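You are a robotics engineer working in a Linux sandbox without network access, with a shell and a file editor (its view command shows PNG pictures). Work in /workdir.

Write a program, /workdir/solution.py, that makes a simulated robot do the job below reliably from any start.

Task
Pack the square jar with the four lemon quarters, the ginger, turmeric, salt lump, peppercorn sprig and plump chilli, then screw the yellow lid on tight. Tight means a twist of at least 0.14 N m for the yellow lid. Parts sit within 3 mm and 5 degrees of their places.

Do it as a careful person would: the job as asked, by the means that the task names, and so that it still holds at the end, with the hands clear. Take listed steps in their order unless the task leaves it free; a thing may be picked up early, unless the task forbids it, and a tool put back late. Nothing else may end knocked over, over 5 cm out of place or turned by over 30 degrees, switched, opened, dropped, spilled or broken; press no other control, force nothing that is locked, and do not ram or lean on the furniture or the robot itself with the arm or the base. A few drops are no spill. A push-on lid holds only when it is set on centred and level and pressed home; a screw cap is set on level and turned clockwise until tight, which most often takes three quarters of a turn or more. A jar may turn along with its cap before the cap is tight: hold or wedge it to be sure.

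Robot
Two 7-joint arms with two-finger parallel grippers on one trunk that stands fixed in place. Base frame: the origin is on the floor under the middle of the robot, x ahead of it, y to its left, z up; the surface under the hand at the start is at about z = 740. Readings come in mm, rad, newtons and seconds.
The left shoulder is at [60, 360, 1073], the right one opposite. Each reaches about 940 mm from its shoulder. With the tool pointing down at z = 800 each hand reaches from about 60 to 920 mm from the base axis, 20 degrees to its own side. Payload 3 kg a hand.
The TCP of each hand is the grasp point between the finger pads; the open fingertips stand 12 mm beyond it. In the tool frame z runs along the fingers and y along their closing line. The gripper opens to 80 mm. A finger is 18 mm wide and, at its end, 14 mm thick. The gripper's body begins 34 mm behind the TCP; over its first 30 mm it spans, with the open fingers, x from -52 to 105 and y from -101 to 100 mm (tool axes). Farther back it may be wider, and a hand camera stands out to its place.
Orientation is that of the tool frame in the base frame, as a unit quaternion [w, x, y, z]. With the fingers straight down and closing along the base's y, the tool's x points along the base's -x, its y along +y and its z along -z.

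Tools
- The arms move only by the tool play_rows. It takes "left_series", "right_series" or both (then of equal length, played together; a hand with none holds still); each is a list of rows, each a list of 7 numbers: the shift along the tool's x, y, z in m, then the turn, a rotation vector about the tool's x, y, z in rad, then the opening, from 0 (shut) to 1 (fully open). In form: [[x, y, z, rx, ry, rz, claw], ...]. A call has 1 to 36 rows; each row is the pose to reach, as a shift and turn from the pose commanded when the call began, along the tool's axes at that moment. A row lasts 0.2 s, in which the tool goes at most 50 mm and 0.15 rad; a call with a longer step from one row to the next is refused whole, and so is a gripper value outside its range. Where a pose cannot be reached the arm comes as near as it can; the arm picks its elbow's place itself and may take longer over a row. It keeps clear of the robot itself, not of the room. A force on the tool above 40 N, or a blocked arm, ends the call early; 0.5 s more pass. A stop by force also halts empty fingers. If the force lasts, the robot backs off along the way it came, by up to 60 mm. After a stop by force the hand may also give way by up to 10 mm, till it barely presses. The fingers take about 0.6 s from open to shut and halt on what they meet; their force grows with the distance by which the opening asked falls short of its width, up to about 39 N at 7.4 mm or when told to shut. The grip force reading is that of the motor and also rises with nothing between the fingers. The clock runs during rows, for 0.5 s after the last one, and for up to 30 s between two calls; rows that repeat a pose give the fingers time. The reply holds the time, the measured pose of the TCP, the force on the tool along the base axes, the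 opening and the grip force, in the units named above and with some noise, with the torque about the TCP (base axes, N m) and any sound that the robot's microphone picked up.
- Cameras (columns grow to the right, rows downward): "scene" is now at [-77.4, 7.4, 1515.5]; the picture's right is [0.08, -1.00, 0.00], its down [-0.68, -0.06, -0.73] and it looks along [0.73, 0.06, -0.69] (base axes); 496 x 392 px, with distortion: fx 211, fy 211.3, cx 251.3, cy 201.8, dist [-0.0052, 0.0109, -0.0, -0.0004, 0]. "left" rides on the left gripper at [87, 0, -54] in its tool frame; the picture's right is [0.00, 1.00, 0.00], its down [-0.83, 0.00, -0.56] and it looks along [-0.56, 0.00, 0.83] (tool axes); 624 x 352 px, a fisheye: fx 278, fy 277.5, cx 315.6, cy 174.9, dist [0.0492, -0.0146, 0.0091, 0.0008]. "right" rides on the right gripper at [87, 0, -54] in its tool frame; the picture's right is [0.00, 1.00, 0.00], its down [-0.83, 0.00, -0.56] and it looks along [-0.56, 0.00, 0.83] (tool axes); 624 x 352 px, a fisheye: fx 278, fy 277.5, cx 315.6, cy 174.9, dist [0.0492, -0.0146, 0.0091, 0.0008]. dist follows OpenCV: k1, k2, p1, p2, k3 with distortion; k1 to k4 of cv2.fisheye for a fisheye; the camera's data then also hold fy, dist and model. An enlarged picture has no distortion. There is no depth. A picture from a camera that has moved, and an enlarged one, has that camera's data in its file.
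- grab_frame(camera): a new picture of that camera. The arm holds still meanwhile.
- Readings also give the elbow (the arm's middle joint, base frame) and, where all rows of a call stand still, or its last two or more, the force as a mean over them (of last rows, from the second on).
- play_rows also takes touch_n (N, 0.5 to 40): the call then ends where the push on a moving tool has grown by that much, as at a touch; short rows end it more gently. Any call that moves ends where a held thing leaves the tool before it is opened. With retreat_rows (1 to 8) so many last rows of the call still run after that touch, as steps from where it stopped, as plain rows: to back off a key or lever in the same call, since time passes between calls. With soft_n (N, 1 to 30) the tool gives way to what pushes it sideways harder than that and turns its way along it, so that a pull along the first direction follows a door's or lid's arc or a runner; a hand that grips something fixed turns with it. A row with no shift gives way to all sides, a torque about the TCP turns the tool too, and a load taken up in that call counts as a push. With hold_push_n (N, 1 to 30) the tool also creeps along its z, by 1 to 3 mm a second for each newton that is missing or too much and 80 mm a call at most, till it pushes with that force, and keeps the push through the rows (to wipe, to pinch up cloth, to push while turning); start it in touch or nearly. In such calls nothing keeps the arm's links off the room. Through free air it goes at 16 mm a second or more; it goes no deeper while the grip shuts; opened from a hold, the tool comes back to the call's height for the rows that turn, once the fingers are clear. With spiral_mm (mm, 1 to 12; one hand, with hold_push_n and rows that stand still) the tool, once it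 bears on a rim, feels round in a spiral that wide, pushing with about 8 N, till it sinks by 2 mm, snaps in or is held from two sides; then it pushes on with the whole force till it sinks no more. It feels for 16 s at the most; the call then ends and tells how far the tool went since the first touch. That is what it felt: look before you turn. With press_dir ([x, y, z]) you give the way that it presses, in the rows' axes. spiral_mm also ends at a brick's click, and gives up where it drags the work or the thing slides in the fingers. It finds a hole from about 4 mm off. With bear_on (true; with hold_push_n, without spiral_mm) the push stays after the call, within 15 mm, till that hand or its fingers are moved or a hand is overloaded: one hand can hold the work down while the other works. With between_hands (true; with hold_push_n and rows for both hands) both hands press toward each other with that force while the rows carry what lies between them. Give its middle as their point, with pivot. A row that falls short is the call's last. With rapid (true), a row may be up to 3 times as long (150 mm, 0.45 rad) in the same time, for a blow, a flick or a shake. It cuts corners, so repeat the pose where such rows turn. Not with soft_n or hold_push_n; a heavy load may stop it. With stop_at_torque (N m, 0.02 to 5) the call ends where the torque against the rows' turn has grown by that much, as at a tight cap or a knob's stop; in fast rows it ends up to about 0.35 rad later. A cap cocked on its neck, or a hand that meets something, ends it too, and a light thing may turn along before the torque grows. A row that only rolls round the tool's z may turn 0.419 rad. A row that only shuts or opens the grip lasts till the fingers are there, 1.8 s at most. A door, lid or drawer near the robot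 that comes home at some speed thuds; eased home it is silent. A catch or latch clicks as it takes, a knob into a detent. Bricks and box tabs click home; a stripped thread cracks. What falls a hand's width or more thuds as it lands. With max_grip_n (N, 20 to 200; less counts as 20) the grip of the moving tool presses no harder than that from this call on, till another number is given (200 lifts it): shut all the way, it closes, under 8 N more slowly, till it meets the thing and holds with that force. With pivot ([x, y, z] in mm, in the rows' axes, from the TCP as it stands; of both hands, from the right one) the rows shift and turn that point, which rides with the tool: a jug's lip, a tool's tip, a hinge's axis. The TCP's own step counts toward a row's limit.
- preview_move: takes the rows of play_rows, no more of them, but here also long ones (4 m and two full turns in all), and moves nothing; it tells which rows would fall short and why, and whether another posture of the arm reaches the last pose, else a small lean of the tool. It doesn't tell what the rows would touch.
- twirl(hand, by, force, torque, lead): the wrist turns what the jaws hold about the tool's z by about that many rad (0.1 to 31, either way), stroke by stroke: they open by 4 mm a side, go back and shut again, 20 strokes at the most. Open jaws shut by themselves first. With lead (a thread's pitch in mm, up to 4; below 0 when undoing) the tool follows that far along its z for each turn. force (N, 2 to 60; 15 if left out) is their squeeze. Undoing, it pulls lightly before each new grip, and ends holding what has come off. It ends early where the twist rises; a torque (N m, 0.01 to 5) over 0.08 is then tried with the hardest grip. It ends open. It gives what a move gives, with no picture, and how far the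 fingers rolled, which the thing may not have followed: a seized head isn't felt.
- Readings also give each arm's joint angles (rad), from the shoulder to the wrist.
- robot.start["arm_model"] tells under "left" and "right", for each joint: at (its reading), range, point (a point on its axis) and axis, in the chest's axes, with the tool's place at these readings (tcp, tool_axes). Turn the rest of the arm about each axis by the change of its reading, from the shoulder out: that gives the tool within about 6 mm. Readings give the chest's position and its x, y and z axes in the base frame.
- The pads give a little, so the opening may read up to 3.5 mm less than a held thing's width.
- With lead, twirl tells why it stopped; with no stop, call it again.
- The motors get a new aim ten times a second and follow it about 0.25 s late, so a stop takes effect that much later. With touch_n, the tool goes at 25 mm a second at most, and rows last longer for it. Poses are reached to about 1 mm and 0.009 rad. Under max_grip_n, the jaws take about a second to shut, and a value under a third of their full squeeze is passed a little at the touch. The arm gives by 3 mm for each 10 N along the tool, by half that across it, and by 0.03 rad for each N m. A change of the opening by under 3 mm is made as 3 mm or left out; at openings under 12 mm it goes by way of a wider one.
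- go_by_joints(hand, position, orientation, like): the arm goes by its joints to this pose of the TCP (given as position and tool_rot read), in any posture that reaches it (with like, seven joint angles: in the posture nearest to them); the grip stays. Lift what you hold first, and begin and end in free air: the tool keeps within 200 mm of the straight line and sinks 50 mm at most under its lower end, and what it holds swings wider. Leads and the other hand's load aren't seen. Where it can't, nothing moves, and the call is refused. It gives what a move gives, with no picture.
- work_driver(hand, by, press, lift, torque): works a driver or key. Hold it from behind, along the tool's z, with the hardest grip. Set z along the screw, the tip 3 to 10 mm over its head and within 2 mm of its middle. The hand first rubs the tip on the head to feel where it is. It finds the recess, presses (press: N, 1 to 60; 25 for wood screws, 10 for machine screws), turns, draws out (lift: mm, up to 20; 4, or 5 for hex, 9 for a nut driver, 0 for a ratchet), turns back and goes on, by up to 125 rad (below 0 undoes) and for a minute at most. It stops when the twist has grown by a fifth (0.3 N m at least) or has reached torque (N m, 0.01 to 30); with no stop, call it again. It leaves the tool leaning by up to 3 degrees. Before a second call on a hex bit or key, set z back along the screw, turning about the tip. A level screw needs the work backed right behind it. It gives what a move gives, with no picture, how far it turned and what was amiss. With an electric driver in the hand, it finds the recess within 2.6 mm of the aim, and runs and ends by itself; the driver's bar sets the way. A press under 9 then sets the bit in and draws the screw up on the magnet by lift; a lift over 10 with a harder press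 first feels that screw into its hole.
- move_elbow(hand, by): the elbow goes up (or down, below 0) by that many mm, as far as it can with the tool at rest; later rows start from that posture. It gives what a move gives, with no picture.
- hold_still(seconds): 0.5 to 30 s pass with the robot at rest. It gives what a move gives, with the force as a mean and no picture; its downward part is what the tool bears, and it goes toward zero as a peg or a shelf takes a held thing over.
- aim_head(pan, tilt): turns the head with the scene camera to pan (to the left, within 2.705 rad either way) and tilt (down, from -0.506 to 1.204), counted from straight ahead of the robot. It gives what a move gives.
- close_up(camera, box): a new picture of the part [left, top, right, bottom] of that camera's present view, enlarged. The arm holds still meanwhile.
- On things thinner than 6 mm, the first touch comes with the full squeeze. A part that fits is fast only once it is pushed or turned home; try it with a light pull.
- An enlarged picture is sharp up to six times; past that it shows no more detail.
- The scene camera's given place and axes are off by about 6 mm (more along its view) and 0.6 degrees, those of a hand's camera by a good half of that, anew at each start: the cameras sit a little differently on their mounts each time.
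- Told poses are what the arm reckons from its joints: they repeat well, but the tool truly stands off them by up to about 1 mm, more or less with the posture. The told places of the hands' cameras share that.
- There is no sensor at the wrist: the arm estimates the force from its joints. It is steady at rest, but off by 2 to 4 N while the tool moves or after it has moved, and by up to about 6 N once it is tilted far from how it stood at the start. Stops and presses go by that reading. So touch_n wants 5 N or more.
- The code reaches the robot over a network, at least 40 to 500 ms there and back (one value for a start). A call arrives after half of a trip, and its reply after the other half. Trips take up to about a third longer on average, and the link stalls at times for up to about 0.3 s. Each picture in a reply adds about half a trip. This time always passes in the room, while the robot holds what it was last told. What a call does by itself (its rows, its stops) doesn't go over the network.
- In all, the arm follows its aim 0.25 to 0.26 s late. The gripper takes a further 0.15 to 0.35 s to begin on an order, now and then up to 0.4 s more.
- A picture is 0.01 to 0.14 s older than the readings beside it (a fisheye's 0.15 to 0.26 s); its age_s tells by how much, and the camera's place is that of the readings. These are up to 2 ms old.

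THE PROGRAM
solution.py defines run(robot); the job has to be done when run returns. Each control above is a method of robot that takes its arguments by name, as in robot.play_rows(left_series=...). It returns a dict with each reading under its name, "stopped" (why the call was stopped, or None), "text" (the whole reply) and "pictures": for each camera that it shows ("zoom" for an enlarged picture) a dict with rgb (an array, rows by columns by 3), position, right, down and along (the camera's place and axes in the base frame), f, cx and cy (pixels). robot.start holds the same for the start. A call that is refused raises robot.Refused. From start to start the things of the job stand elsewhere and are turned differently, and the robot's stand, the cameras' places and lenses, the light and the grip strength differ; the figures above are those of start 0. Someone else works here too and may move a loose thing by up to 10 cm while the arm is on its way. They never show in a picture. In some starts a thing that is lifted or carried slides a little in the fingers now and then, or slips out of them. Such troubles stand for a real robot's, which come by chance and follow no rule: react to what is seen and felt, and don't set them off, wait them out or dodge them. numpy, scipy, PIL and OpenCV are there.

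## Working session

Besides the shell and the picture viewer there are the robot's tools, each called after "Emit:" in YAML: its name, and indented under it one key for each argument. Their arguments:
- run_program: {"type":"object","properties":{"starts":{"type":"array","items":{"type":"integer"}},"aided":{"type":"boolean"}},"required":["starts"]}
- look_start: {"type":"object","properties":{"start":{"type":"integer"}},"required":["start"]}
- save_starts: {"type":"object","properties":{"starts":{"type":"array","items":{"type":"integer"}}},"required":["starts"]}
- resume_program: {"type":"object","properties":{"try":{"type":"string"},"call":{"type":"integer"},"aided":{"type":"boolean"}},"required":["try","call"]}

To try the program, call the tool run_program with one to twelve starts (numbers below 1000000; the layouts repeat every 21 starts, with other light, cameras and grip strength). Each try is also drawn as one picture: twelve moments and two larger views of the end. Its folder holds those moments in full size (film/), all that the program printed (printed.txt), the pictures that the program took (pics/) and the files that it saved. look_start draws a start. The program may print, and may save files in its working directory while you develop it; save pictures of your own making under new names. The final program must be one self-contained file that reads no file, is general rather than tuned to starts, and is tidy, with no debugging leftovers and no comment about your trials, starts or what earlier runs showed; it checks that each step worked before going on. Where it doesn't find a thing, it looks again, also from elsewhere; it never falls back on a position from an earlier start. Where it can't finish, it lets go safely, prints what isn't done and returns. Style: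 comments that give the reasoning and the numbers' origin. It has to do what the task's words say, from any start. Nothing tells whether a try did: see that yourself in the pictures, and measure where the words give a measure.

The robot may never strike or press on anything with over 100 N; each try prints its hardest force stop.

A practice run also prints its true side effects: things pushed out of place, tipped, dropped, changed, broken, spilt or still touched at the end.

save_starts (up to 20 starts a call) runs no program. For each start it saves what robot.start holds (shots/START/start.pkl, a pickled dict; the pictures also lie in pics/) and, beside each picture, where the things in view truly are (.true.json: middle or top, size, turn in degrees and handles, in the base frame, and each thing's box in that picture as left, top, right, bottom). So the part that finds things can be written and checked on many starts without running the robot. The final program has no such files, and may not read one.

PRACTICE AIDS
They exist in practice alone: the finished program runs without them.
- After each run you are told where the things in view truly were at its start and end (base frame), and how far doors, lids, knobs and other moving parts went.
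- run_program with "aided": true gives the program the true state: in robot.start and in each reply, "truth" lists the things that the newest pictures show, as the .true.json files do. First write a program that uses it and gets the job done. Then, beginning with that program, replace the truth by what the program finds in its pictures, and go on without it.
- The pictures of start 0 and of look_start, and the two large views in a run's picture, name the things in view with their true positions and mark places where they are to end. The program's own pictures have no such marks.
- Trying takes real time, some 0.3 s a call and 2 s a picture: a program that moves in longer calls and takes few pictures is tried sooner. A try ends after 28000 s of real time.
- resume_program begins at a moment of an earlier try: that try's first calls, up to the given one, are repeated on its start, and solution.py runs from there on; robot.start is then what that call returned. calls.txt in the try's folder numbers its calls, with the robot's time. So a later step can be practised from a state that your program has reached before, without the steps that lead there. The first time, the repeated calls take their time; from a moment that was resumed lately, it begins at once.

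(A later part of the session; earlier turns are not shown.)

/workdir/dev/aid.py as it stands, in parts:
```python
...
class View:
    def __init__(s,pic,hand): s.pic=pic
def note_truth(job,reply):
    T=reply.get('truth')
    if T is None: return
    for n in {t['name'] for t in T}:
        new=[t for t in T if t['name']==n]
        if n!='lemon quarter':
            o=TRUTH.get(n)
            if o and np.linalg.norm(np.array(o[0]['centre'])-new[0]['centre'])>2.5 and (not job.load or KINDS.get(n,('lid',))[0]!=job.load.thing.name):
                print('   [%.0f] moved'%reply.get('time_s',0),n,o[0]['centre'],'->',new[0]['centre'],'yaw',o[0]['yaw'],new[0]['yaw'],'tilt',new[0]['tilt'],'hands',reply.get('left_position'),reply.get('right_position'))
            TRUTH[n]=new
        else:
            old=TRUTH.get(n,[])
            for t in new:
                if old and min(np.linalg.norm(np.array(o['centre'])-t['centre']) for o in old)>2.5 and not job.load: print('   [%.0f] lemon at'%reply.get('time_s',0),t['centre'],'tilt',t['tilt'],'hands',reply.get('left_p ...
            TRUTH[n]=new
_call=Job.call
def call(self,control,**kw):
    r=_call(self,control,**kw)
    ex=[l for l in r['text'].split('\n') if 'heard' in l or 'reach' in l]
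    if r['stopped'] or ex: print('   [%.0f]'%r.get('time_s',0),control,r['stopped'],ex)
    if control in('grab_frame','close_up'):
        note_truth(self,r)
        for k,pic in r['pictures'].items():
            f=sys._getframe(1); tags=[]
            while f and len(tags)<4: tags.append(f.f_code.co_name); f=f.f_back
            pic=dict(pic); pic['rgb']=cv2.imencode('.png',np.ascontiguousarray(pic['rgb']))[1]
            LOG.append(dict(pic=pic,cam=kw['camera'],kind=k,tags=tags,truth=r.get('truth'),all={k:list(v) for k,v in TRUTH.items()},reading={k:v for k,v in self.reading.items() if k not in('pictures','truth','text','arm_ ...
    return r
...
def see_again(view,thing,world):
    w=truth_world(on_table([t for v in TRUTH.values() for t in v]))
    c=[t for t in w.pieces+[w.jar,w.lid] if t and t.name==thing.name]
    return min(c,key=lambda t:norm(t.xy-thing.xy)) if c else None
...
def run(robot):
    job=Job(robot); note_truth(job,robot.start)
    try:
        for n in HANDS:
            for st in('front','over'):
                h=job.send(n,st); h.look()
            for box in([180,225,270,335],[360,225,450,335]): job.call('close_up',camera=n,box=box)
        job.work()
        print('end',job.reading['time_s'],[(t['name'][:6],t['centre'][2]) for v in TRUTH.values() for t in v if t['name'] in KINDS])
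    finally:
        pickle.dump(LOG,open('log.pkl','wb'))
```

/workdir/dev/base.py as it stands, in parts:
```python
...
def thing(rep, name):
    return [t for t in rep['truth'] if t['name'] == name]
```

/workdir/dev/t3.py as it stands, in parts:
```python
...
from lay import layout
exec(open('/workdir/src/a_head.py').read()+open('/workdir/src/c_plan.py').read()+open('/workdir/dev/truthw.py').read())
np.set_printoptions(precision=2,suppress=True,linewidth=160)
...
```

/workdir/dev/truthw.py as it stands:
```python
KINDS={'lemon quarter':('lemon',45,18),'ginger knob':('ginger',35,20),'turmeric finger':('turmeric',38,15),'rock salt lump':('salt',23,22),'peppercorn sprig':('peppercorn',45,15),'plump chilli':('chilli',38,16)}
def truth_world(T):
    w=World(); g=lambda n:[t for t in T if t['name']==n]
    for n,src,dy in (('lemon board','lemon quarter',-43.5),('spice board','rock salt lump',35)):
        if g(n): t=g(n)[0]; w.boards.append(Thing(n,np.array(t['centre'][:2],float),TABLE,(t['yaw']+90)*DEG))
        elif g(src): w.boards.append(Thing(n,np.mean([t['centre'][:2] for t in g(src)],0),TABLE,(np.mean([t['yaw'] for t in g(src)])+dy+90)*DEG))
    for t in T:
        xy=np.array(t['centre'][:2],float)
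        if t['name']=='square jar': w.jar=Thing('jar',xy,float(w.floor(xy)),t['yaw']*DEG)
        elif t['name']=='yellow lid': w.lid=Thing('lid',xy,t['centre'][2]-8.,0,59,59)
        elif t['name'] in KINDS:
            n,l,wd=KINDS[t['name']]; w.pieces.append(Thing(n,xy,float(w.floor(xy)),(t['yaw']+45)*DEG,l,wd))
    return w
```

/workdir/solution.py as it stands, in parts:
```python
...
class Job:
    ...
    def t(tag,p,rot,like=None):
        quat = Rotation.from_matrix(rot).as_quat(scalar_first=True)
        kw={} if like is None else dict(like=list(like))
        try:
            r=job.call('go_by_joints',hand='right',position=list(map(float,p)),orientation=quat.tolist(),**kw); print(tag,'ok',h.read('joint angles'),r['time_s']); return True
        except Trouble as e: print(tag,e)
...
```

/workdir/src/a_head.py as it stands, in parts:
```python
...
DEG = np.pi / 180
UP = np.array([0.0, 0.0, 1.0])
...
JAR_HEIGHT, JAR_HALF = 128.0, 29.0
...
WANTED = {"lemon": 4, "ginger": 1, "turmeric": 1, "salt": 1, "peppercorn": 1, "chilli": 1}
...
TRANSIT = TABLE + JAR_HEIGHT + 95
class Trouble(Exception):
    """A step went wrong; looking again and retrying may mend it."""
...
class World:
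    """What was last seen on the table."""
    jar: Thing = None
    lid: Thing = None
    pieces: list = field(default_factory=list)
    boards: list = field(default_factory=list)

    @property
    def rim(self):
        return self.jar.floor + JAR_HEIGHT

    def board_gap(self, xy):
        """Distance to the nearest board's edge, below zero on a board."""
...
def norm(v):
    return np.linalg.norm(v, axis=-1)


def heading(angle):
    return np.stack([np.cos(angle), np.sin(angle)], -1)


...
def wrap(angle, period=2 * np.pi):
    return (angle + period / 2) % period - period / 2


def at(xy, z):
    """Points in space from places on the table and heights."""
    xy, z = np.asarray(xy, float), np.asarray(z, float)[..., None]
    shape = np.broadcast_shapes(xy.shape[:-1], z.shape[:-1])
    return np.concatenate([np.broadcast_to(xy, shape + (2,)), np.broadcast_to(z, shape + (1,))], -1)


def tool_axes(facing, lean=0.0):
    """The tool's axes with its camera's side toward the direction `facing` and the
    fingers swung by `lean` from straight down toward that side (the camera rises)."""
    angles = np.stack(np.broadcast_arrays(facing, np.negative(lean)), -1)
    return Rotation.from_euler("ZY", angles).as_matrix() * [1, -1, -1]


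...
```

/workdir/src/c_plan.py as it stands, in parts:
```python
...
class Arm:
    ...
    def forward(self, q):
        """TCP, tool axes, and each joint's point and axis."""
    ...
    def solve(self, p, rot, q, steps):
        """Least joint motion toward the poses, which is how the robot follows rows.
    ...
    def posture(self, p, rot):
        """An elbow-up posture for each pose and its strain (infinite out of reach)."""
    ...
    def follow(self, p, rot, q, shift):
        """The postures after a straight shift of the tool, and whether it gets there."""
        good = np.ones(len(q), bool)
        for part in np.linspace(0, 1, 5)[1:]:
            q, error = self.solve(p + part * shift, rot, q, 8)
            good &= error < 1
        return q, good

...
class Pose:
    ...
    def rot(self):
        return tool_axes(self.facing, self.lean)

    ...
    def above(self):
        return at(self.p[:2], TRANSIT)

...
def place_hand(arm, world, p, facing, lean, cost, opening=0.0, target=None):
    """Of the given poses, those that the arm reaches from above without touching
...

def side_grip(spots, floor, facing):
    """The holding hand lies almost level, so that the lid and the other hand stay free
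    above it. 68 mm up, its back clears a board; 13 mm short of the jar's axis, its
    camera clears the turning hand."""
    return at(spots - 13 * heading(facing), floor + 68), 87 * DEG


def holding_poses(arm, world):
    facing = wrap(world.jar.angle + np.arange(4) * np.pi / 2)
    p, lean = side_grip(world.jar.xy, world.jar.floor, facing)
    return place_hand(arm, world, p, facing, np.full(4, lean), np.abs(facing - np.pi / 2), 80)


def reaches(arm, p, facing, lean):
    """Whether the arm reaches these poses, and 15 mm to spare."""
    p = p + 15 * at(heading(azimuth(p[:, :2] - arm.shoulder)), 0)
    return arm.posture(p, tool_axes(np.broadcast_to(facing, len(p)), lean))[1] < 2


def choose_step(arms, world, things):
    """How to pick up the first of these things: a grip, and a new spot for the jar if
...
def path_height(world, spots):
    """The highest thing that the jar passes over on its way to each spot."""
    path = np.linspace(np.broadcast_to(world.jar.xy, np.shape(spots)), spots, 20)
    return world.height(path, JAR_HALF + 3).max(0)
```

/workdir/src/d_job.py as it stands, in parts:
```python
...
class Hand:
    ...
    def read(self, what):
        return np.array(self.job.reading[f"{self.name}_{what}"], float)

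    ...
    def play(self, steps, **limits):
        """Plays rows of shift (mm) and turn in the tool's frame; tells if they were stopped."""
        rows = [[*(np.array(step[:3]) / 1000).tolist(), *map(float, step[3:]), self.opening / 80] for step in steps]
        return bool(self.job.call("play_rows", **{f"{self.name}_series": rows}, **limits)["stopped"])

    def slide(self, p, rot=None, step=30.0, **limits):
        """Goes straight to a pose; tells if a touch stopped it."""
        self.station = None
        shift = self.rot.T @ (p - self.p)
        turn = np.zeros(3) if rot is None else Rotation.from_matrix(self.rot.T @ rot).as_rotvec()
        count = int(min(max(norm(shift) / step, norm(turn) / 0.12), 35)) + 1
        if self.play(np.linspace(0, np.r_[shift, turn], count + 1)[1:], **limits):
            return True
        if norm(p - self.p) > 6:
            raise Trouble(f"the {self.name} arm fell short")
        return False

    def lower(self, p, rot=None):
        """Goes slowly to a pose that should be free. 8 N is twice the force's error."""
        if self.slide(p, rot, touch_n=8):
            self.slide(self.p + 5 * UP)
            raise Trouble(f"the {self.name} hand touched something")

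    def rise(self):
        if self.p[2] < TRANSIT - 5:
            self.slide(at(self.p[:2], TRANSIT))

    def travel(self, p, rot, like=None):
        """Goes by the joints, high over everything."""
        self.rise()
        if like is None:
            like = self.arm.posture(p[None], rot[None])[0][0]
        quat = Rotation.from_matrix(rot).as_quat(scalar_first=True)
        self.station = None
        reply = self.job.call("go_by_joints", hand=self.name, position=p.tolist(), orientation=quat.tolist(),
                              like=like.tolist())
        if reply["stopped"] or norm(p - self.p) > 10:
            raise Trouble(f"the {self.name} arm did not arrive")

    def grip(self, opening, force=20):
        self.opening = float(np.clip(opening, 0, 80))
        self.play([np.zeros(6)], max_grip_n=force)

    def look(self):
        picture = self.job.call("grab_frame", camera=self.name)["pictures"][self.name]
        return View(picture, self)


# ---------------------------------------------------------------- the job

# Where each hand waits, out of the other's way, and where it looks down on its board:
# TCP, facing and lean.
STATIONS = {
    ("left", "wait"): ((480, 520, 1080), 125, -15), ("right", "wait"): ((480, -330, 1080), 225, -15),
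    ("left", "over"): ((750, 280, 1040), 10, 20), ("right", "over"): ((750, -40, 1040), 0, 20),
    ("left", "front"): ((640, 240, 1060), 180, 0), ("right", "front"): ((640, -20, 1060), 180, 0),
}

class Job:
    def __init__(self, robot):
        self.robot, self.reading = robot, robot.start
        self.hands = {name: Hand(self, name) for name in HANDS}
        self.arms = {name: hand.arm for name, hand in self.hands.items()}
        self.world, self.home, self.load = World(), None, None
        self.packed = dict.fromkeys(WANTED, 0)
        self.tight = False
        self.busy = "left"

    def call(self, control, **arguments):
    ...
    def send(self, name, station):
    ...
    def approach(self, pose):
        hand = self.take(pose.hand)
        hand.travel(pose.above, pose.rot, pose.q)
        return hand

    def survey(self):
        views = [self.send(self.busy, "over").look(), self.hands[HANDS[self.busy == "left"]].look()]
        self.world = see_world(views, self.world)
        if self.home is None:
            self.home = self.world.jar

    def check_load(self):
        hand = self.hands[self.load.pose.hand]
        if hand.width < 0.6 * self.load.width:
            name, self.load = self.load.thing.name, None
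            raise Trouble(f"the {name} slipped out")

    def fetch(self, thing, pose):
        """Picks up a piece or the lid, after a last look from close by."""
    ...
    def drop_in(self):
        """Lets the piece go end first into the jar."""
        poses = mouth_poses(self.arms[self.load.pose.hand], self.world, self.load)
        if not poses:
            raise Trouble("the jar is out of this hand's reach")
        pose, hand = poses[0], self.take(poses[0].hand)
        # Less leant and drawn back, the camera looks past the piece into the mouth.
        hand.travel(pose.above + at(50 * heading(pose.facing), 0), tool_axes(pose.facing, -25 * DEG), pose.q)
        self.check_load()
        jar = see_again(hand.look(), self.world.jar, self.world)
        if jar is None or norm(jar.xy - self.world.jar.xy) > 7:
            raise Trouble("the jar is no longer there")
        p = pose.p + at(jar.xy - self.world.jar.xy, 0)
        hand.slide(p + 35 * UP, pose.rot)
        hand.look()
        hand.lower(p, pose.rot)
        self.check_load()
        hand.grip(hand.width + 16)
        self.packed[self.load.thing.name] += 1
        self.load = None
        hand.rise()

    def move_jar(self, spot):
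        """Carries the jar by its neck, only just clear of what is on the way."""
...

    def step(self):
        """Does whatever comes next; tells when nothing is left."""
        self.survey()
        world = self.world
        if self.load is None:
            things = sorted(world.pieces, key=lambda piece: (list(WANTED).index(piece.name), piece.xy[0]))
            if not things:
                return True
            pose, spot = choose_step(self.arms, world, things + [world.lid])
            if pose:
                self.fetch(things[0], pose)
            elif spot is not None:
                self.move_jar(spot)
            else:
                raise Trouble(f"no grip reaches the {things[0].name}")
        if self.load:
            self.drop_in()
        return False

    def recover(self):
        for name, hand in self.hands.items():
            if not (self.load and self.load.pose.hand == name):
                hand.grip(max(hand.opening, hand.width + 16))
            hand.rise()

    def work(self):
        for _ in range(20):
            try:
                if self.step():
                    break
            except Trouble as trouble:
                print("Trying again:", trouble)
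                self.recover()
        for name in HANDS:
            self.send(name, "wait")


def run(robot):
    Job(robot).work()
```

```bash
cd /workdir && python3 - <<'E'
s=open('src/d_job.py').read()
a=s.index('    def slide('); b=s.index('    def lower(')
s=s[:a]+'''    def step_to(self, p, rot):
        return np.r_[self.rot.T @ (p - self.p), Rotation.from_matrix(self.rot.T @ rot).as_rotvec()]

    def slide(self, p, rot=None, step=30.0, **limits):
        """Goes straight to a pose; tells if a touch stopped it."""
        self.station = None
        whole = self.step_to(p, self.rot if rot is None else rot)
        count = int(min(max(norm(whole[:3]) / step, norm(whole[3:]) / 0.12), 35)) + 1
        if self.play(np.linspace(0, whole, count + 1)[1:], **limits):
            return True
        if norm(p - self.p) > 6:
            raise Trouble(f"the {self.name} arm fell short")
        return False

'''+s[b:]
a=s.index('    def travel('); b=s.index('    def grip(')
s=s[:a]+'''    def travel(self, p, rot, like=None):
        """Goes by the joints, high over everything. The robot refuses some such moves
        with a load; rows then trace the same way."""
        self.rise()
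        self.station = None
        q = self.arm.posture(p[None], rot[None])[0] if like is None else like[None]
        q = self.arm.solve(p[None], rot[None], q, 20)[0][0]
        quat = Rotation.from_matrix(rot).as_quat(scalar_first=True)
        try:
            self.job.call("go_by_joints", hand=self.name, position=p.tolist(), orientation=quat.tolist(), like=q.tolist())
        except Trouble:
            start = self.read("joint angles")
            way = self.arm.forward(np.linspace(start, q, int(np.abs(q - start).max() / 0.6) + 2)[1:-1])
            for pose in [*zip(*way[:2]), (p, rot)]:
                if self.slide(*pose):
                    break
        if norm(self.step_to(p, rot) / [10, 10, 10, 0.1, 0.1, 0.1]) > 1:
            raise Trouble(f"the {self.name} arm did not arrive")

'''+s[b:]
a=s.index('    def step(self):'); b=s.index('    def recover(')
s=s[:a]+'''    def set_lid(self):
        """Sets the lid on the neck, held level as it was picked up."""
        world, load = self.world, self.load
        poses = lid_on_poses(self.arms["left"], world, load)
        if not poses:
            raise Trouble("the jar is out of this hand's reach")
        hand = self.approach(poses[0])
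        self.check_load()
        jar = see_again(hand.look(), world.jar, world)
        hand.zoom(at(world.jar.xy, world.rim), 40)
        if jar is None or norm(jar.xy - world.jar.xy) > 7:
            raise Trouble("the jar is no longer there")
        p = poses[0].p + at(jar.xy - world.jar.xy, 0)
        hand.slide(p + 30 * UP, poses[0].rot)
        hand.slide(p + 16 * UP, poses[0].rot)
        stopped = hand.slide(p - 4 * UP, poses[0].rot, step=1.0, touch_n=6)
        print("lid set", stopped, hand.p - p, hand.read("force"))
        hand.grip(poses[0].opening)
        self.load, self.capped = None, True
        hand.rise()
        hand.look()

    def screw(self):
        """Turns the lid stroke by stroke, till the hand that holds the jar feels it tight."""
        world = self.world
        holds = holding_poses(self.arms["right"], world)
        if not holds:
            raise Trouble("the jar cannot be held where it stands")
        hold, holder, hand = holds[0], self.approach(holds[0]), self.hands["left"]
        holder.grip(80)
        holder.look()
        holder.lower(hold.p, hold.rot)
        holder.grip(0, 200)
        if abs(holder.width - 2 * JAR_HALF) > 5:
            raise Trouble("the fingers missed the jar")
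        start = tool_axes(hold.facing + STROKE / 2)
        hand.travel(at(world.jar.xy, TRANSIT), start)
        hand.grip(74)
        lid = see_again(hand.look(), world.lid, world)
        hand.zoom(at(world.jar.xy, world.rim), 40)
        if lid is None or norm(lid.xy - world.jar.xy) > 7:
            raise Trouble("the lid is no longer there")

        def twist():
            lever = holder.p - at(lid.xy, holder.p[2])
            return -(holder.read("ft_torque") + np.cross(lever, holder.read("force")) / 1000)[2]

        p, turned = at(lid.xy, world.rim + 4), 0.0
        hand.lower(p, start)
        while not self.tight and turned < 4 * np.pi:
            idle = twist()
            hand.grip(0)
            left, felt = STROKE, 0.0
            while left > 1e-3 and not self.tight:
                turn = min(left, (20 if felt < 0.07 else 4) * DEG)
                stopped = hand.play([[0, 0, 0, 0, 0, turn * min(i / 4, 1)] for i in range(1, 7)], stop_at_torque=0.6)
                left, turned, felt = left - turn, turned + turn, twist() - idle
                print("   turned %.0f felt %.2f own %.2f" % (turned / DEG, felt, hand.read("ft_torque")[2]), stopped, hand.p, hand.read("force"), holder.read("force"), hand.width)
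                self.tight = felt > 0.3
            hand.grip(74)
            if not self.tight:
                hand.slide(p, start)
        hand.rise()
        hand.look()
        self.send("left", "wait")
        holder.grip(80)
        holder.rise()
        self.busy = "left"

    def step(self):
        """Does whatever comes next; tells when nothing is left."""
        self.survey()
        world = self.world
        if self.tight:
            if norm(world.jar.xy - self.home.xy) < 25:
                return True
            self.move_jar(self.home.xy)
        elif self.capped:
            self.screw()
        elif self.load is None:
            things = sorted(world.pieces, key=lambda piece: (list(WANTED).index(piece.name), piece.xy[0])) + [world.lid]
            pose, spot = choose_step(self.arms, world, things)
            if pose:
                self.fetch(things[0], pose)
            elif spot is not None:
                self.move_jar(spot)
            else:
                raise Trouble(f"no grip reaches the {things[0].name}")
        if self.load:
            self.set_lid() if self.load.thing.name == "lid" else self.drop_in()
        return False

'''+s[b:]
s=s.replace("        self.tight = False\n","        self.capped = self.tight = False\n")
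s=s.replace('''        return View(picture, self)
''','''        return View(picture, self)

    def zoom(self, p, radius):
        """An enlarged picture of what lies within the radius of a point."""
        x, y, z = (self.rot.T @ (p - self.p) - [87, 0, -54]) @ np.array([[0, 1, 0], [-0.83, 0, -0.56], [-0.56, 0, 0.83]]).T
        r = np.hypot(x, y)
        u, v = np.array([x, y]) / r * np.arctan2(r, z) * 278 + [315.6, 174.9]
        half = 278 * radius / np.hypot(r, z)
        box = np.clip([u - half, v - half, u + half, v + half], 0, [624, 352, 624, 352])
        return View(self.job.call("close_up", camera=self.name, box=[int(b) for b in box])["pictures"]["zoom"], self)
''')
s=s.replace('''

class Job:''','''
# Within this turn the hand on the lid clears the camera of the hand that holds the jar.
STROKE = 80 * DEG


class Job:''')
s=s.replace("for _ in range(20):","for _ in range(24):")
open('src/d_job.py','w').write(s)
s=open('src/c_plan.py').read()
s=s.replace('''def side_grip(''','''def lid_on_poses(arm, world, load):
    """Poses in which the lid rests on the thread, 9 mm down over the neck."""
    facing = np.arange(0, 360, 30) * DEG
    lean = np.full(len(facing), load.pose.lean)
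    p = at(world.jar.xy, world.rim - 9) - tool_axes(facing, lean) @ load.aim
    return place_hand(arm, world, p, facing, lean, np.abs(wrap(facing - load.pose.facing)), load.pose.opening)


def side_grip(''')
open('src/c_plan.py','w').write(s)
s=open('dev/aid.py').read()
s=s.replace("'hands',reply.get('left_position'),reply.get('right_position'))","'hands',job.reading.get('left_position'),job.reading.get('right_position'))").replace("reply.get('time_s',0),n","job.reading['time_s'],n")
s=s.replace("if o and np.linalg","if o and not (n in KINDS and inside(new[0])) and np.linalg")
s=s.replace("if old and min(","if old and not inside(t) and min(").replace("%reply.get('time_s',0),t['centre'],'tilt',t['tilt'],'hands',reply.get('left_position'))","%job.reading['time_s'],t['centre'],'tilt',t['tilt'],'hands',job.reading['left_position'])")
s=s.replace("def note_truth","def inside(t):\n    j=TRUTH.get('square jar')\n    return j and np.hypot(*(np.array(t['centre'])-j[0]['centre'])[:2])<30 and t['centre'][2]<845\ndef note_truth")
s=s.replace("    r=_call(self,control,**kw)\n","    try: r=_call(self,control,**kw)\n    except Trouble as e: print('   ',e); raise\n")
s=s.replace("if r['stopped'] or ex:","if r['stopped'] or (ex and not(ex==['heard: thud'] and sys._getframe(3).f_code.co_name=='drop_in' and sys._getframe(2).f_code.co_name=='grip')):")
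open('dev/aid.py','w').write(s)
E
cat src/a_head.py src/c_plan.py src/d_job.py dev/truthw.py dev/aid.py > solution.py; python3 -c "import solution"
```

```text
(no output)
```

Emit:
run_program:
  starts: [0,1]
  aided: true

```text
start 0: the program ran to its end; ended at 607 s after 282 calls; force stops 0; side effects: none; picture: runs/014_start0/film.png
truly, at the start (base frame, mm): square jar middle [752.0, 125.0, 804.0], turned -89.0 degrees; lemon quarter middle [719.0, 388.0, 759.0], turned -87.0 degrees; lemon quarter middle [670.0, 325.0, 759.0], turned -62.0 degrees; lemon quarter middle [798.0, 333.0, 759.0], turned -70.0 degrees; lemon quarter middle [752.0, 273.0, 759.0], turned -95.0 degrees; ginger knob middle [745.0, -6.0, 759.0], turned -57.0 degrees; turmeric finger middle [740.0, -90.0, 758.0], turned -42.0 degrees; rock salt lump middle [804.0, -56.0, 759.0], turned -132.0 degrees; peppercorn sprig middle [868.0, -17.0, 757.0], turned -47.0 degrees; plump chilli middle [858.0, -113.0, 757.0], turned -50.0 degrees; yellow lid middle [637.0, 146.0, 748.0], turned -103.0 degrees; spice board middle [805.0, -55.0, 745.0], turned -97.0 degrees; lemon board middle [739.0, 334.0, 745.0], turned -122.0 degrees
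truly, at the end (base frame, mm): square jar middle [750.0, 125.0, 804.0], turned -89.0 degrees; yellow lid middle [750.0, 125.0, 863.0], turned -103.0 degrees
18 False [750.7 125.5 871.5] [-2.3  1.7 -0.3] [ 0.8 -0.9  2.1] 57.6
   turned 40 felt -0.03 own 0.11 False [750.8 125.6 871.3] [ 0.2  0.5 -0.1] [ 0.5 -1.   1.8] 57.6
   turned 60 felt 0.01 own 0.03 False [750.9 125.8 871.6] [-1.2  1.3 -2.2] [-0.4 -0.6  3.3] 57.6
   turned 80 felt 0.02 own 0.10 False [751.2 125.6 871.3] [ 0.7  2.4 -2.9] [0.  0.  3.8] 57.6
   turned 100 felt -0.10 own 0.01 False [750.7 124.8 872.1] [-0.2  0.4  0. ] [0.6 0.  1.9] 57.6
   turned 120 felt -0.03 own -0.06 False [750.6 124.8 871.9] [-0.7  1.8  0.7] [-0.1 -0.5  2.3] 57.6
   turned 140 felt -0.04 own 0.12 False [750.5 125.2 872.1] [ 0.5  0.4 -1.3] [-1.3 -0.1  3.2] 57.6
   turned 160 felt -0.13 own 0.03 False [750.8 124.7 871.9] [ 0.4  1.5 -2.1] [ 0.4 -1.2  3.7] 57.6
   turned 180 felt 0.05 own 0.19 False [750.9 125.2 871.4] [-0.3  1.8  0.9] [0.  0.  1.5] 58.1
   turned 200 felt 0.01 own 0.00 False [750.9 125.2 871.2] [-1.4  0.9  1. ] [-0.1  0.3  1.5] 58.1
   turned 220 felt -0.13 own -0.06 False [750.7 125.8 871.5] [ 0.1  1.7 -0.5] [0.  0.7 2.7] 58.1
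   turned 240 felt -0.14 own -0.02 False [751.  125.5 871.4] [-1.2  0.7 -2.8] [1.4 0.  3.4] 58.1
   turned 260 felt 0.01 own 0.03 False [751.1 125.  871.8] [0.1 0.5 0.7] [0.9 0.1 1.1] 58.1
   turned 280 felt -0.00 own -0.05 False [751.  124.9 871.5] [-1.6  0.6 -0.5] [ 0.9 -0.3  1.1] 58.1
   turned 300 felt 0.03 own 0.11 False [750.8 125.2 871.3] [-0.5  1.9  0.6] [0.5 0.4 1.3] 58.1
   turned 320 felt -0.03 own -0.02 False [750.7 125.2 871.7] [-0.2  2.1 -1.8] [-0.2 -0.6  2.6] 58.1
   turned 340 felt 0.08 own 0.08 False [751.1 125.2 872. ] [-0.2 -0.1 -1.6] [ 0.3 -0.7  1.2] 58.1
   turned 344 felt 0.15 own 0.26 False [751.2 125.3 872. ] [-0.6  1.2  0.9] [ 0.6 -0.5  1.4] 58.1
   turned 348 felt 0.21 own 0.24 False [751.1 125.2 871.9] [-1.7  2.1  0.8] [-0.1 -0.5  1.6] 58.1
   turned 352 felt 0.22 own 0.24 False [751.2 125.2 871.9] [-0.3  1.   0. ] [ 0.4 -0.5  1.5] 58.1
   turned 356 felt 0.26 own 0.29 False [751.1 125.4 871.8] [2.3 0.9 1.7] [ 0.  -0.2  1.8] 58.1
   turned 360 felt 0.21 own 0.33 False [751.1 125.3 871.7] [ 0.4  1.7 -0.3] [-0.2 -0.3  2.2] 58.1
   turned 364 felt 0.40 own 0.37 False [751.5 125.6 871.7] [-0.6  2.  -0.4] [-0.3 -0.6  2.3] 58.1
   [587] moved yellow lid [751.0, 125.0, 867.0] -> [751.0, 125.0, 863.0] yaw -103.0 -103.0 tilt 0 hands [750.6, 125.7, 963.4] [750.7, 112.7, 807.7]
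end 606.6 [('lemon ', 754.0), ('lemon ', 762.0), ('rock s', 785.0), ('turmer', 783.0), ('pepper', 805.0), ('plump ', 921.0), ('ginger', 785.0)]

start 1: the program ran to its end; ended at 557 s after 345 calls; force stops 0; side effects: none; picture: runs/014_start1/film.png
truly, at the start (base frame, mm): square jar middle [808.0, 74.0, 804.0], turned -70.0 degrees; lemon quarter middle [720.0, 379.0, 759.0], turned -73.0 degrees; lemon quarter middle [688.0, 305.0, 759.0], turned -48.0 degrees; lemon quarter middle [810.0, 345.0, 759.0], turned -56.0 degrees; lemon quarter middle [781.0, 275.0, 759.0], turned -81.0 degrees; ginger knob middle [752.0, -40.0, 759.0], turned -50.0 degrees; turmeric finger middle [757.0, -123.0, 758.0], turned -35.0 degrees; rock salt lump middle [817.0, -82.0, 759.0], turned -125.0 degrees; peppercorn sprig middle [876.0, -36.0, 757.0], turned -40.0 degrees; plump chilli middle [877.0, -133.0, 757.0], turned -43.0 degrees; yellow lid middle [647.0, 57.0, 748.0], turned -63.0 degrees; lemon board middle [753.0, 331.0, 745.0], turned -108.0 degrees; spice board middle [817.0, -81.0, 745.0], turned -90.0 degrees
truly, at the end (base frame, mm): square jar middle [800.0, 106.0, 804.0], turned -70.0 degrees; yellow lid middle [800.0, 106.0, 863.0], turned -64.0 degrees
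e [804.3  96.1 871. ] [ 0.   0.4 -3.1] [-0.5  0.8  2.4] 57.5
   turned 300 felt 0.12 own -0.05 False [804.5  96.1 871. ] [-1.2  1.1 -2.3] [-0.3  0.8  2.7] 57.5
   turned 304 felt 0.14 own 0.08 False [804.5  96.  871. ] [-0.9  1.  -3.7] [-0.4  0.7  2.8] 57.5
   turned 308 felt 0.21 own 0.17 False [804.4  96.1 870.6] [-1.3  1.4 -2.3] [-0.3  0.9  2.5] 57.5
   turned 312 felt 0.21 own 0.08 False [804.4  96.1 870.8] [-1.1  0.7 -2.4] [-0.5  0.9  2.8] 57.5
   turned 316 felt 0.21 own 0.07 False [804.4  96.  870.8] [-0.5  0.7 -2.9] [-0.4  0.9  3. ] 57.5
   turned 320 felt 0.21 own 0.15 False [804.5  96.1 870.8] [-1.9 -0.6 -2.4] [-0.4  1.   2.9] 57.5
   turned 340 felt 0.03 own 0.21 False [804.   95.9 871.7] [-1.2 -0.2  0.4] [-0.7  0.5  0.5] 57.5
   turned 360 felt 0.22 own 0.45 False [804.   95.8 871.7] [ 0.3  0.8 -2.2] [-1.3  0.9  1.2] 57.5
   turned 364 felt 0.43 own 0.68 False [804.4  95.9 871.9] [-1.2 -0.2 -3. ] [-1.9  0.4  2.1] 57.5
   [513] moved yellow lid [804.0, 96.0, 867.0] -> [804.0, 96.0, 863.0] yaw -63.0 -64.0 tilt 0 hands [803.7, 96.1, 962.0] [791.8, 91.3, 807.8]
   [528] moved yellow lid [804.0, 96.0, 863.0] -> [800.0, 106.0, 863.0] yaw -64.0 -64.0 tilt 0 hands [749.6, 280.9, 1040.7] [480.3, -330.3, 1080.2]
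   [528] moved square jar [804.0, 96.0, 804.0] -> [800.0, 106.0, 804.0] yaw -70.0 -70.0 tilt 0 hands [749.6, 280.9, 1040.7] [480.3, -330.3, 1080.2]
[528] move jar [800. 106.] [808.  74.]
Trying again: no hand can move the jar
[531] move jar [800. 106.] [808.  74.]
Trying again: no hand can move the jar
[534] move jar [800. 106.] [808.  74.]
Trying again: no hand can move the jar
[536] move jar [800. 106.] [808.  74.]
Trying again: no hand can move the jar
[538] move jar [800. 106.] [808.  74.]
Trying again: no hand can move the jar
[540] move jar [800. 106.] [808.  74.]
Trying again: no hand can move the jar
[542] move jar [800. 106.] [808.  74.]
Trying again: no hand can move the jar
[544] move jar [800. 106.] [808.  74.]
Trying again: no hand can move the jar
[546] move jar [800. 106.] [808.  74.]
Trying again: no hand can move the jar
[548] move jar [800. 106.] [808.  74.]
Trying again: no hand can move the jar
[551] move jar [800. 106.] [808.  74.]
Trying again: no hand can move the jar
[553] move jar [800. 106.] [808.  74.]
Trying again: no hand can move the jar
end 557.3 [('lemon ', 753.0), ('lemon ', 756.0), ('lemon ', 767.0), ('lemon ', 764.0), ('turmer', 802.0), ('rock s', 787.0), ('plump ', 810.0), ('ginger', 782.0), ('pepper', 815.0)]
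```

```bash
cd /workdir; grep -v "^   turned" runs/014_start1/printed.txt | head -50; grep "turned" runs/014_start1/printed.txt | cut -c1-40 | tr '\n' ';'; grep -v "^   turned" runs/014_start0/printed.txt | tail -12
```

```text
[21] fetch lemon [688. 305.] left facing -183 lean 30 cost 0.2
    width 15.4 15.4
[58] fetch lemon [720. 379.] left facing -208 lean 30 cost 0.1
    width 15.0 14.7
[90] fetch lemon [781. 275.] left facing -216 lean 20 cost 0.9
    width 14.5 14.5
[123] fetch lemon [810. 345.] left facing -11 lean 30 cost 0.4
    width 14.7 14.5
[157] fetch ginger [752. -40.] right facing -5 lean 30 cost 1.1
    width 21.2 21.2
[193] fetch turmeric [ 757. -123.] right facing 10 lean 30 cost 0.8
    width 12.9 12.9
[226] fetch salt [817. -82.] right facing 88 lean 20 cost 1.1
    width 20.0 20.0
    go_by_joints was refused: it found no way there; nothing moved
[266] move jar [808.  74.] [804.  96.]
   [291] lemon at [795.0, 107.0, 756.0] tilt 108 hands [750.2, 279.9, 1040.5]
   [291] lemon at [790.0, 108.0, 771.0] tilt 133 hands [750.2, 279.9, 1040.5]
   [291] moved rock salt lump [792.0, 83.0, 793.0] -> [788.0, 106.0, 793.0] yaw 154.0 154.0 tilt 164 hands [750.2, 279.9, 1040.5] [480.0, -329.7, 1080.0]
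   [291] moved square jar [808.0, 74.0, 804.0] -> [804.0, 96.0, 804.0] yaw -70.0 -70.0 tilt 0 hands [750.2, 279.9, 1040.5] [480.0, -329.7, 1080.0]
[291] fetch peppercorn [876. -36.] right facing 17 lean 40 cost 2.1
    width 13.3 13.3
    go_by_joints was refused: it found no way there; nothing moved
[330] fetch chilli [ 877. -133.] right facing 2 lean 30 cost 0.8
    width 13.6 13.6
    go_by_joints was refused: it found no way there; nothing moved
[366] fetch lid [647.  57.] left facing 240 lean 0 cost 0.0
    width 57.7 57.7
   [400] play_rows stopped in row 21 (left hand): the force on the tool changed by as much as was asked; the commanded pose now lies on the row's line, as far along as the tool got []
lid set True [ 0.19632981 -0.53884072  0.40013701] [-0.7  1.1  0.5]
   [402] moved yellow lid [804.0, 96.0, 957.0] -> [804.0, 96.0, 867.0] yaw -63.0 -63.0 tilt 0 hands [804.0, 95.5, 962.7] [480.3, -330.1, 1080.0]
   [513] moved yellow lid [804.0, 96.0, 867.0] -> [804.0, 96.0, 863.0] yaw -63.0 -64.0 tilt 0 hands [803.7, 96.1, 962.0] [791.8, 91.3, 807.8]
   [528] moved yellow lid [804.0, 96.0, 863.0] -> [800.0, 106.0, 863.0] yaw -64.0 -64.0 tilt 0 hands [749.6, 280.9, 1040.7] [480.3, -330.3, 1080.2]
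   [528] moved square jar [804.0, 96.0, 804.0] -> [800.0, 106.0, 804.0] yaw -70.0 -70.0 tilt 0 hands [749.6, 280.9, 1040.7] [480.3, -330.3, 1080.2]
[528] move jar [800. 106.] [808.  74.]
Trying again: no hand can move the jar
[531] move jar [800. 106.] [808.  74.]
Trying again: no hand can move the jar
[534] move jar [800. 106.] [808.  74.]
Trying again: no hand can move the jar
[536] move jar [800. 106.] [808.  74.]
Trying again: no hand can move the jar
[538] move jar [800. 106.] [808.  74.]
Trying again: no hand can move the jar
[540] move jar [800. 106.] [808.  74.]
Trying again: no hand can move the jar
[542] move jar [800. 106.] [808.  74.]
Trying again: no hand can move the jar
[544] move jar [800. 106.] [808.  74.]
Trying again: no hand can move the jar
   turned 20 felt -0.00 own 0.06 False [;   turned 40 felt 0.02 own 0.12 False [8;   turned 60 felt -0.06 own -0.12 False ;   turned 80 felt 0.04 own -0.03 False [;   turned 100 felt -0.04 own -0.02 False;   turned 120 felt -0.02 own 0.17 False ;   turned 140 felt -0.07 own 0.18 False ;   turned 160 felt -0.04 own 0.15 False ;   turned 180 felt 0.04 own -0.07 False ;   turned 200 felt 0.05 own 0.04 False [;   turned 220 felt 0.04 own 0.09 False [;   turned 240 felt 0.03 own -0.10 False ;   turned 260 felt -0.00 own 0.10 False ;   turned 280 felt 0.04 own 0.01 False [;   turned 300 felt 0.12 own -0.05 False ;   turned 304 felt 0.14 own 0.08 False [;   turned 308 felt 0.21 own 0.17 False [;   turned 312 felt 0.21 own 0.08 False [;   turned 316 felt 0.21 own 0.07 False [;   turned 320 felt 0.21 own 0.15 False [;   turned 340 felt 0.03 own 0.21 False [;   turned 360 felt 0.22 own 0.45 False [;   turned 364 felt 0.43 own 0.68 False [;    width 13.2 13.2
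    go_by_joints was refused: it found no way there; nothing moved
[374] fetch chilli [ 858. -113.] right facing -5 lean 30 cost 0.8
    width 13.4 13.4
    go_by_joints was refused: it found no way there; nothing moved
[418] fetch lid [637. 146.] left facing 210 lean 0 cost 0.0
    width 57.6 57.6
   [457] play_rows stopped in row 20 (left hand): the force on the tool changed by as much as was asked; the commanded pose now lies on the row's line, as far along as the tool got []
lid set True [-0.06308152  0.41291891  0.40014397] [-0.6  0.8 -0.2]
   [460] moved yellow lid [751.0, 125.0, 957.0] -> [751.0, 125.0, 867.0] yaw -103.0 -103.0 tilt 0 hands [751.9, 125.4, 962.9] [480.2, -329.9, 1080.1]
   [587] moved yellow lid [751.0, 125.0, 867.0] -> [751.0, 125.0, 863.0] yaw -103.0 -103.0 tilt 0 hands [750.6, 125.7, 963.4] [750.7, 112.7, 807.7]
end 606.6 [('lemon ', 754.0), ('lemon ', 762.0), ('rock s', 785.0), ('turmer', 783.0), ('pepper', 805.0), ('plump ', 921.0), ('ginger', 785.0)]
```

View /workdir/runs/014_start1/film.png

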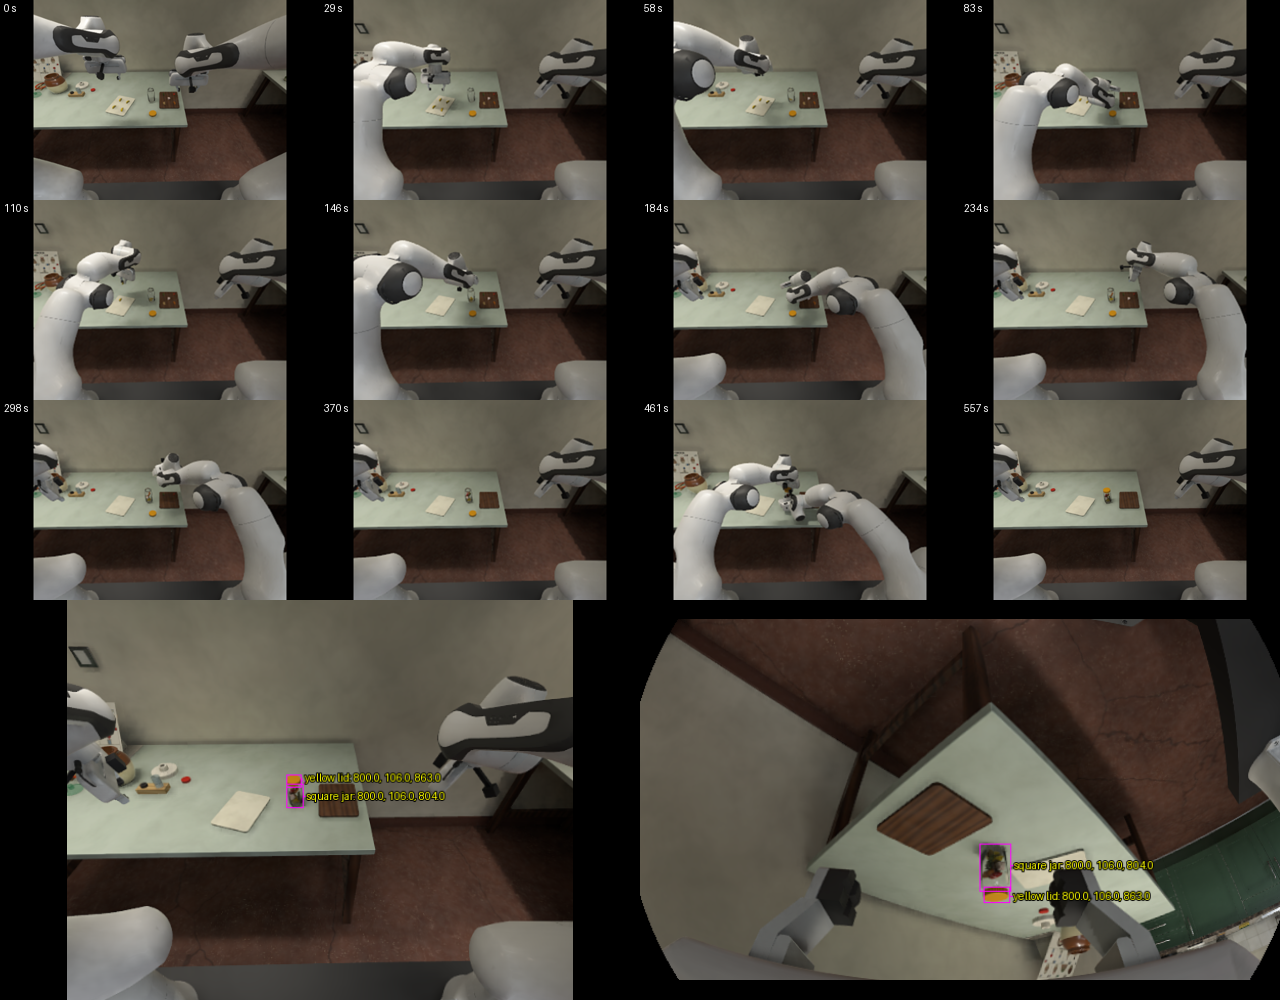

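```bash
cd /workdir && python3 - <<'E'
s=open('src/a_head.py').read()
s=s.replace('''    lid: Thing = None
''','''    lid: Thing = None        # while it lies on the table
    capped: bool = False     # the lid is on the jar
''')
open('src/a_head.py','w').write(s)
s=open('src/c_plan.py').read()
a=s.index('def holding_poses('); b=s.index('def reaches(')
s=s[:a]+'''def holding_poses(arm, world):
    """Poses square to a side of the jar and BACK_OFF short of holding it."""
    facing = wrap(world.jar.angle + np.arange(4) * np.pi / 2)
    p, lean = side_grip(world.jar.xy, world.jar.floor, facing)
    poses = place_hand(arm, world, p - at(BACK_OFF * heading(facing), 0), facing, np.full(4, lean),
                       np.abs(facing - np.pi / 2), 80)
    return [pose for pose in poses
            if arm.follow(pose.above[None], pose.rot[None], pose.q[None], p[facing == pose.facing] - pose.above)[1][0]]


'''+s[b:]
s=s.replace('''def side_grip(''','''BACK_OFF = 45.0     # from holding the jar to having the fingertips 15 mm clear of it


def side_grip(''')
open('src/c_plan.py','w').write(s)
s=open('src/d_job.py').read()
s=s.replace("        self.capped = self.tight = False\n","        self.tight = False\n")
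s=s.replace("        self.load, self.capped = None, True\n","        self.load = None\n").replace("elif self.capped:","elif world.capped:")
s=s.replace('''        holder.grip(0, 200)
        if abs''','''        holder.lower(hold.p + at(BACK_OFF * heading(hold.facing), 0), hold.rot)
        holder.grip(0, 200)
        if abs''')
s=s.replace("lid = see_again(hand.look(), world.lid, world)","lid = see_again(hand.look(), world.jar, world)")
a=s.index("        p, turned = at(lid.xy"); b=s.index("        hand.rise()\n        hand.look()\n        self.send(")
s=s[:a]+'''        p, turned, twists = at(lid.xy, world.rim + 4), 0.0, [twist()]
        hand.lower(p, start)
        felt = 0.0
        while not self.tight and turned < 4 * np.pi:
            print("   idle %.2f" % twist())
            hand.grip(0)
            left = STROKE
            while left > 1e-3 and not self.tight:
                turn = min(left, (20 if felt < 0.1 else 5) * DEG)
                stopped = hand.play([[0, 0, 0, 0, 0, turn * min(i / 4, 1)] for i in range(1, 7)], stop_at_torque=0.6)
                left, turned = left - turn, turned + turn
                twists.append(twist())
                felt = twists[-1] - np.median(twists[:9])
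                print("   turned %.0f raw %.2f felt %.2f own %.2f" % (turned / DEG, twists[-1], felt, hand.read("ft_torque")[2]), stopped, hand.p, hand.read("force"), holder.read("force"), hand.width)
                self.tight = felt > 0.35
            hand.grip(74)
            if not self.tight:
                hand.slide(p, start)
'''+s[b:]
s=s.replace('''        holder.grip(80)
        holder.rise()''','''        holder.grip(80)
        holder.slide(hold.p, hold.rot, step=10)
        holder.rise()''')
s=s.replace("for _ in range(24):","for _ in range(22):")
open('src/d_job.py','w').write(s)
s=open('dev/truthw.py').read()
s=s.replace("    return w\n","    if w.lid and w.lid.floor>850 and norm(w.lid.xy-w.jar.xy)<5 and w.lid.floor<875: w.capped=True\n    if w.lid and w.lid.floor>800: w.lid=None\n    return w\n")
open('dev/truthw.py','w').write(s)
s=open('dev/aid.py').read()
s=s.replace("except Trouble as e: print('   ',e); raise","except Trouble as e: raise")
s=s.replace("        print('end',job.reading['time_s'],[(t['name'][:6],t['centre'][2]) for v in TRUTH.values() for t in v if t['name'] in KINDS])","        print('end',job.reading['time_s'],[(t['name'][:6],t['centre'][2]) for v in TRUTH.values() for t in v if t['name'] in KINDS])\n        OUT.flush(); sys.stdout=sys.__stdout__")
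s=s.replace("def run(robot):\n","def run(robot):\n    OUT=open('out.txt','w'); keep=sys.stdout; sys.stdout=OUT\n").replace("        OUT.flush(); sys.stdout=sys.__stdout__\n","")
s=s.replace("    finally:\n","    finally:\n        OUT.close(); sys.stdout=keep\n")
open('dev/aid.py','w').write(s)
E
cat src/a_head.py src/c_plan.py src/d_job.py dev/truthw.py dev/aid.py > solution.py; python3 -c "import solution"; tail -14 solution.py
```

```text
Job.move_jar=move_jar
def run(robot):
    OUT=open('out.txt','w'); keep=sys.stdout; sys.stdout=OUT
    job=Job(robot); note_truth(job,robot.start)
    try:
        for n in HANDS:
            for st in('front','over'):
                h=job.send(n,st); h.look()
            for box in([180,225,270,335],[360,225,450,335]): job.call('close_up',camera=n,box=box)
        job.work()
        print('end',job.reading['time_s'],[(t['name'][:6],t['centre'][2]) for v in TRUTH.values() for t in v if t['name'] in KINDS])
    finally:
        OUT.close(); sys.stdout=keep
        pickle.dump(LOG,open('log.pkl','wb'))
```

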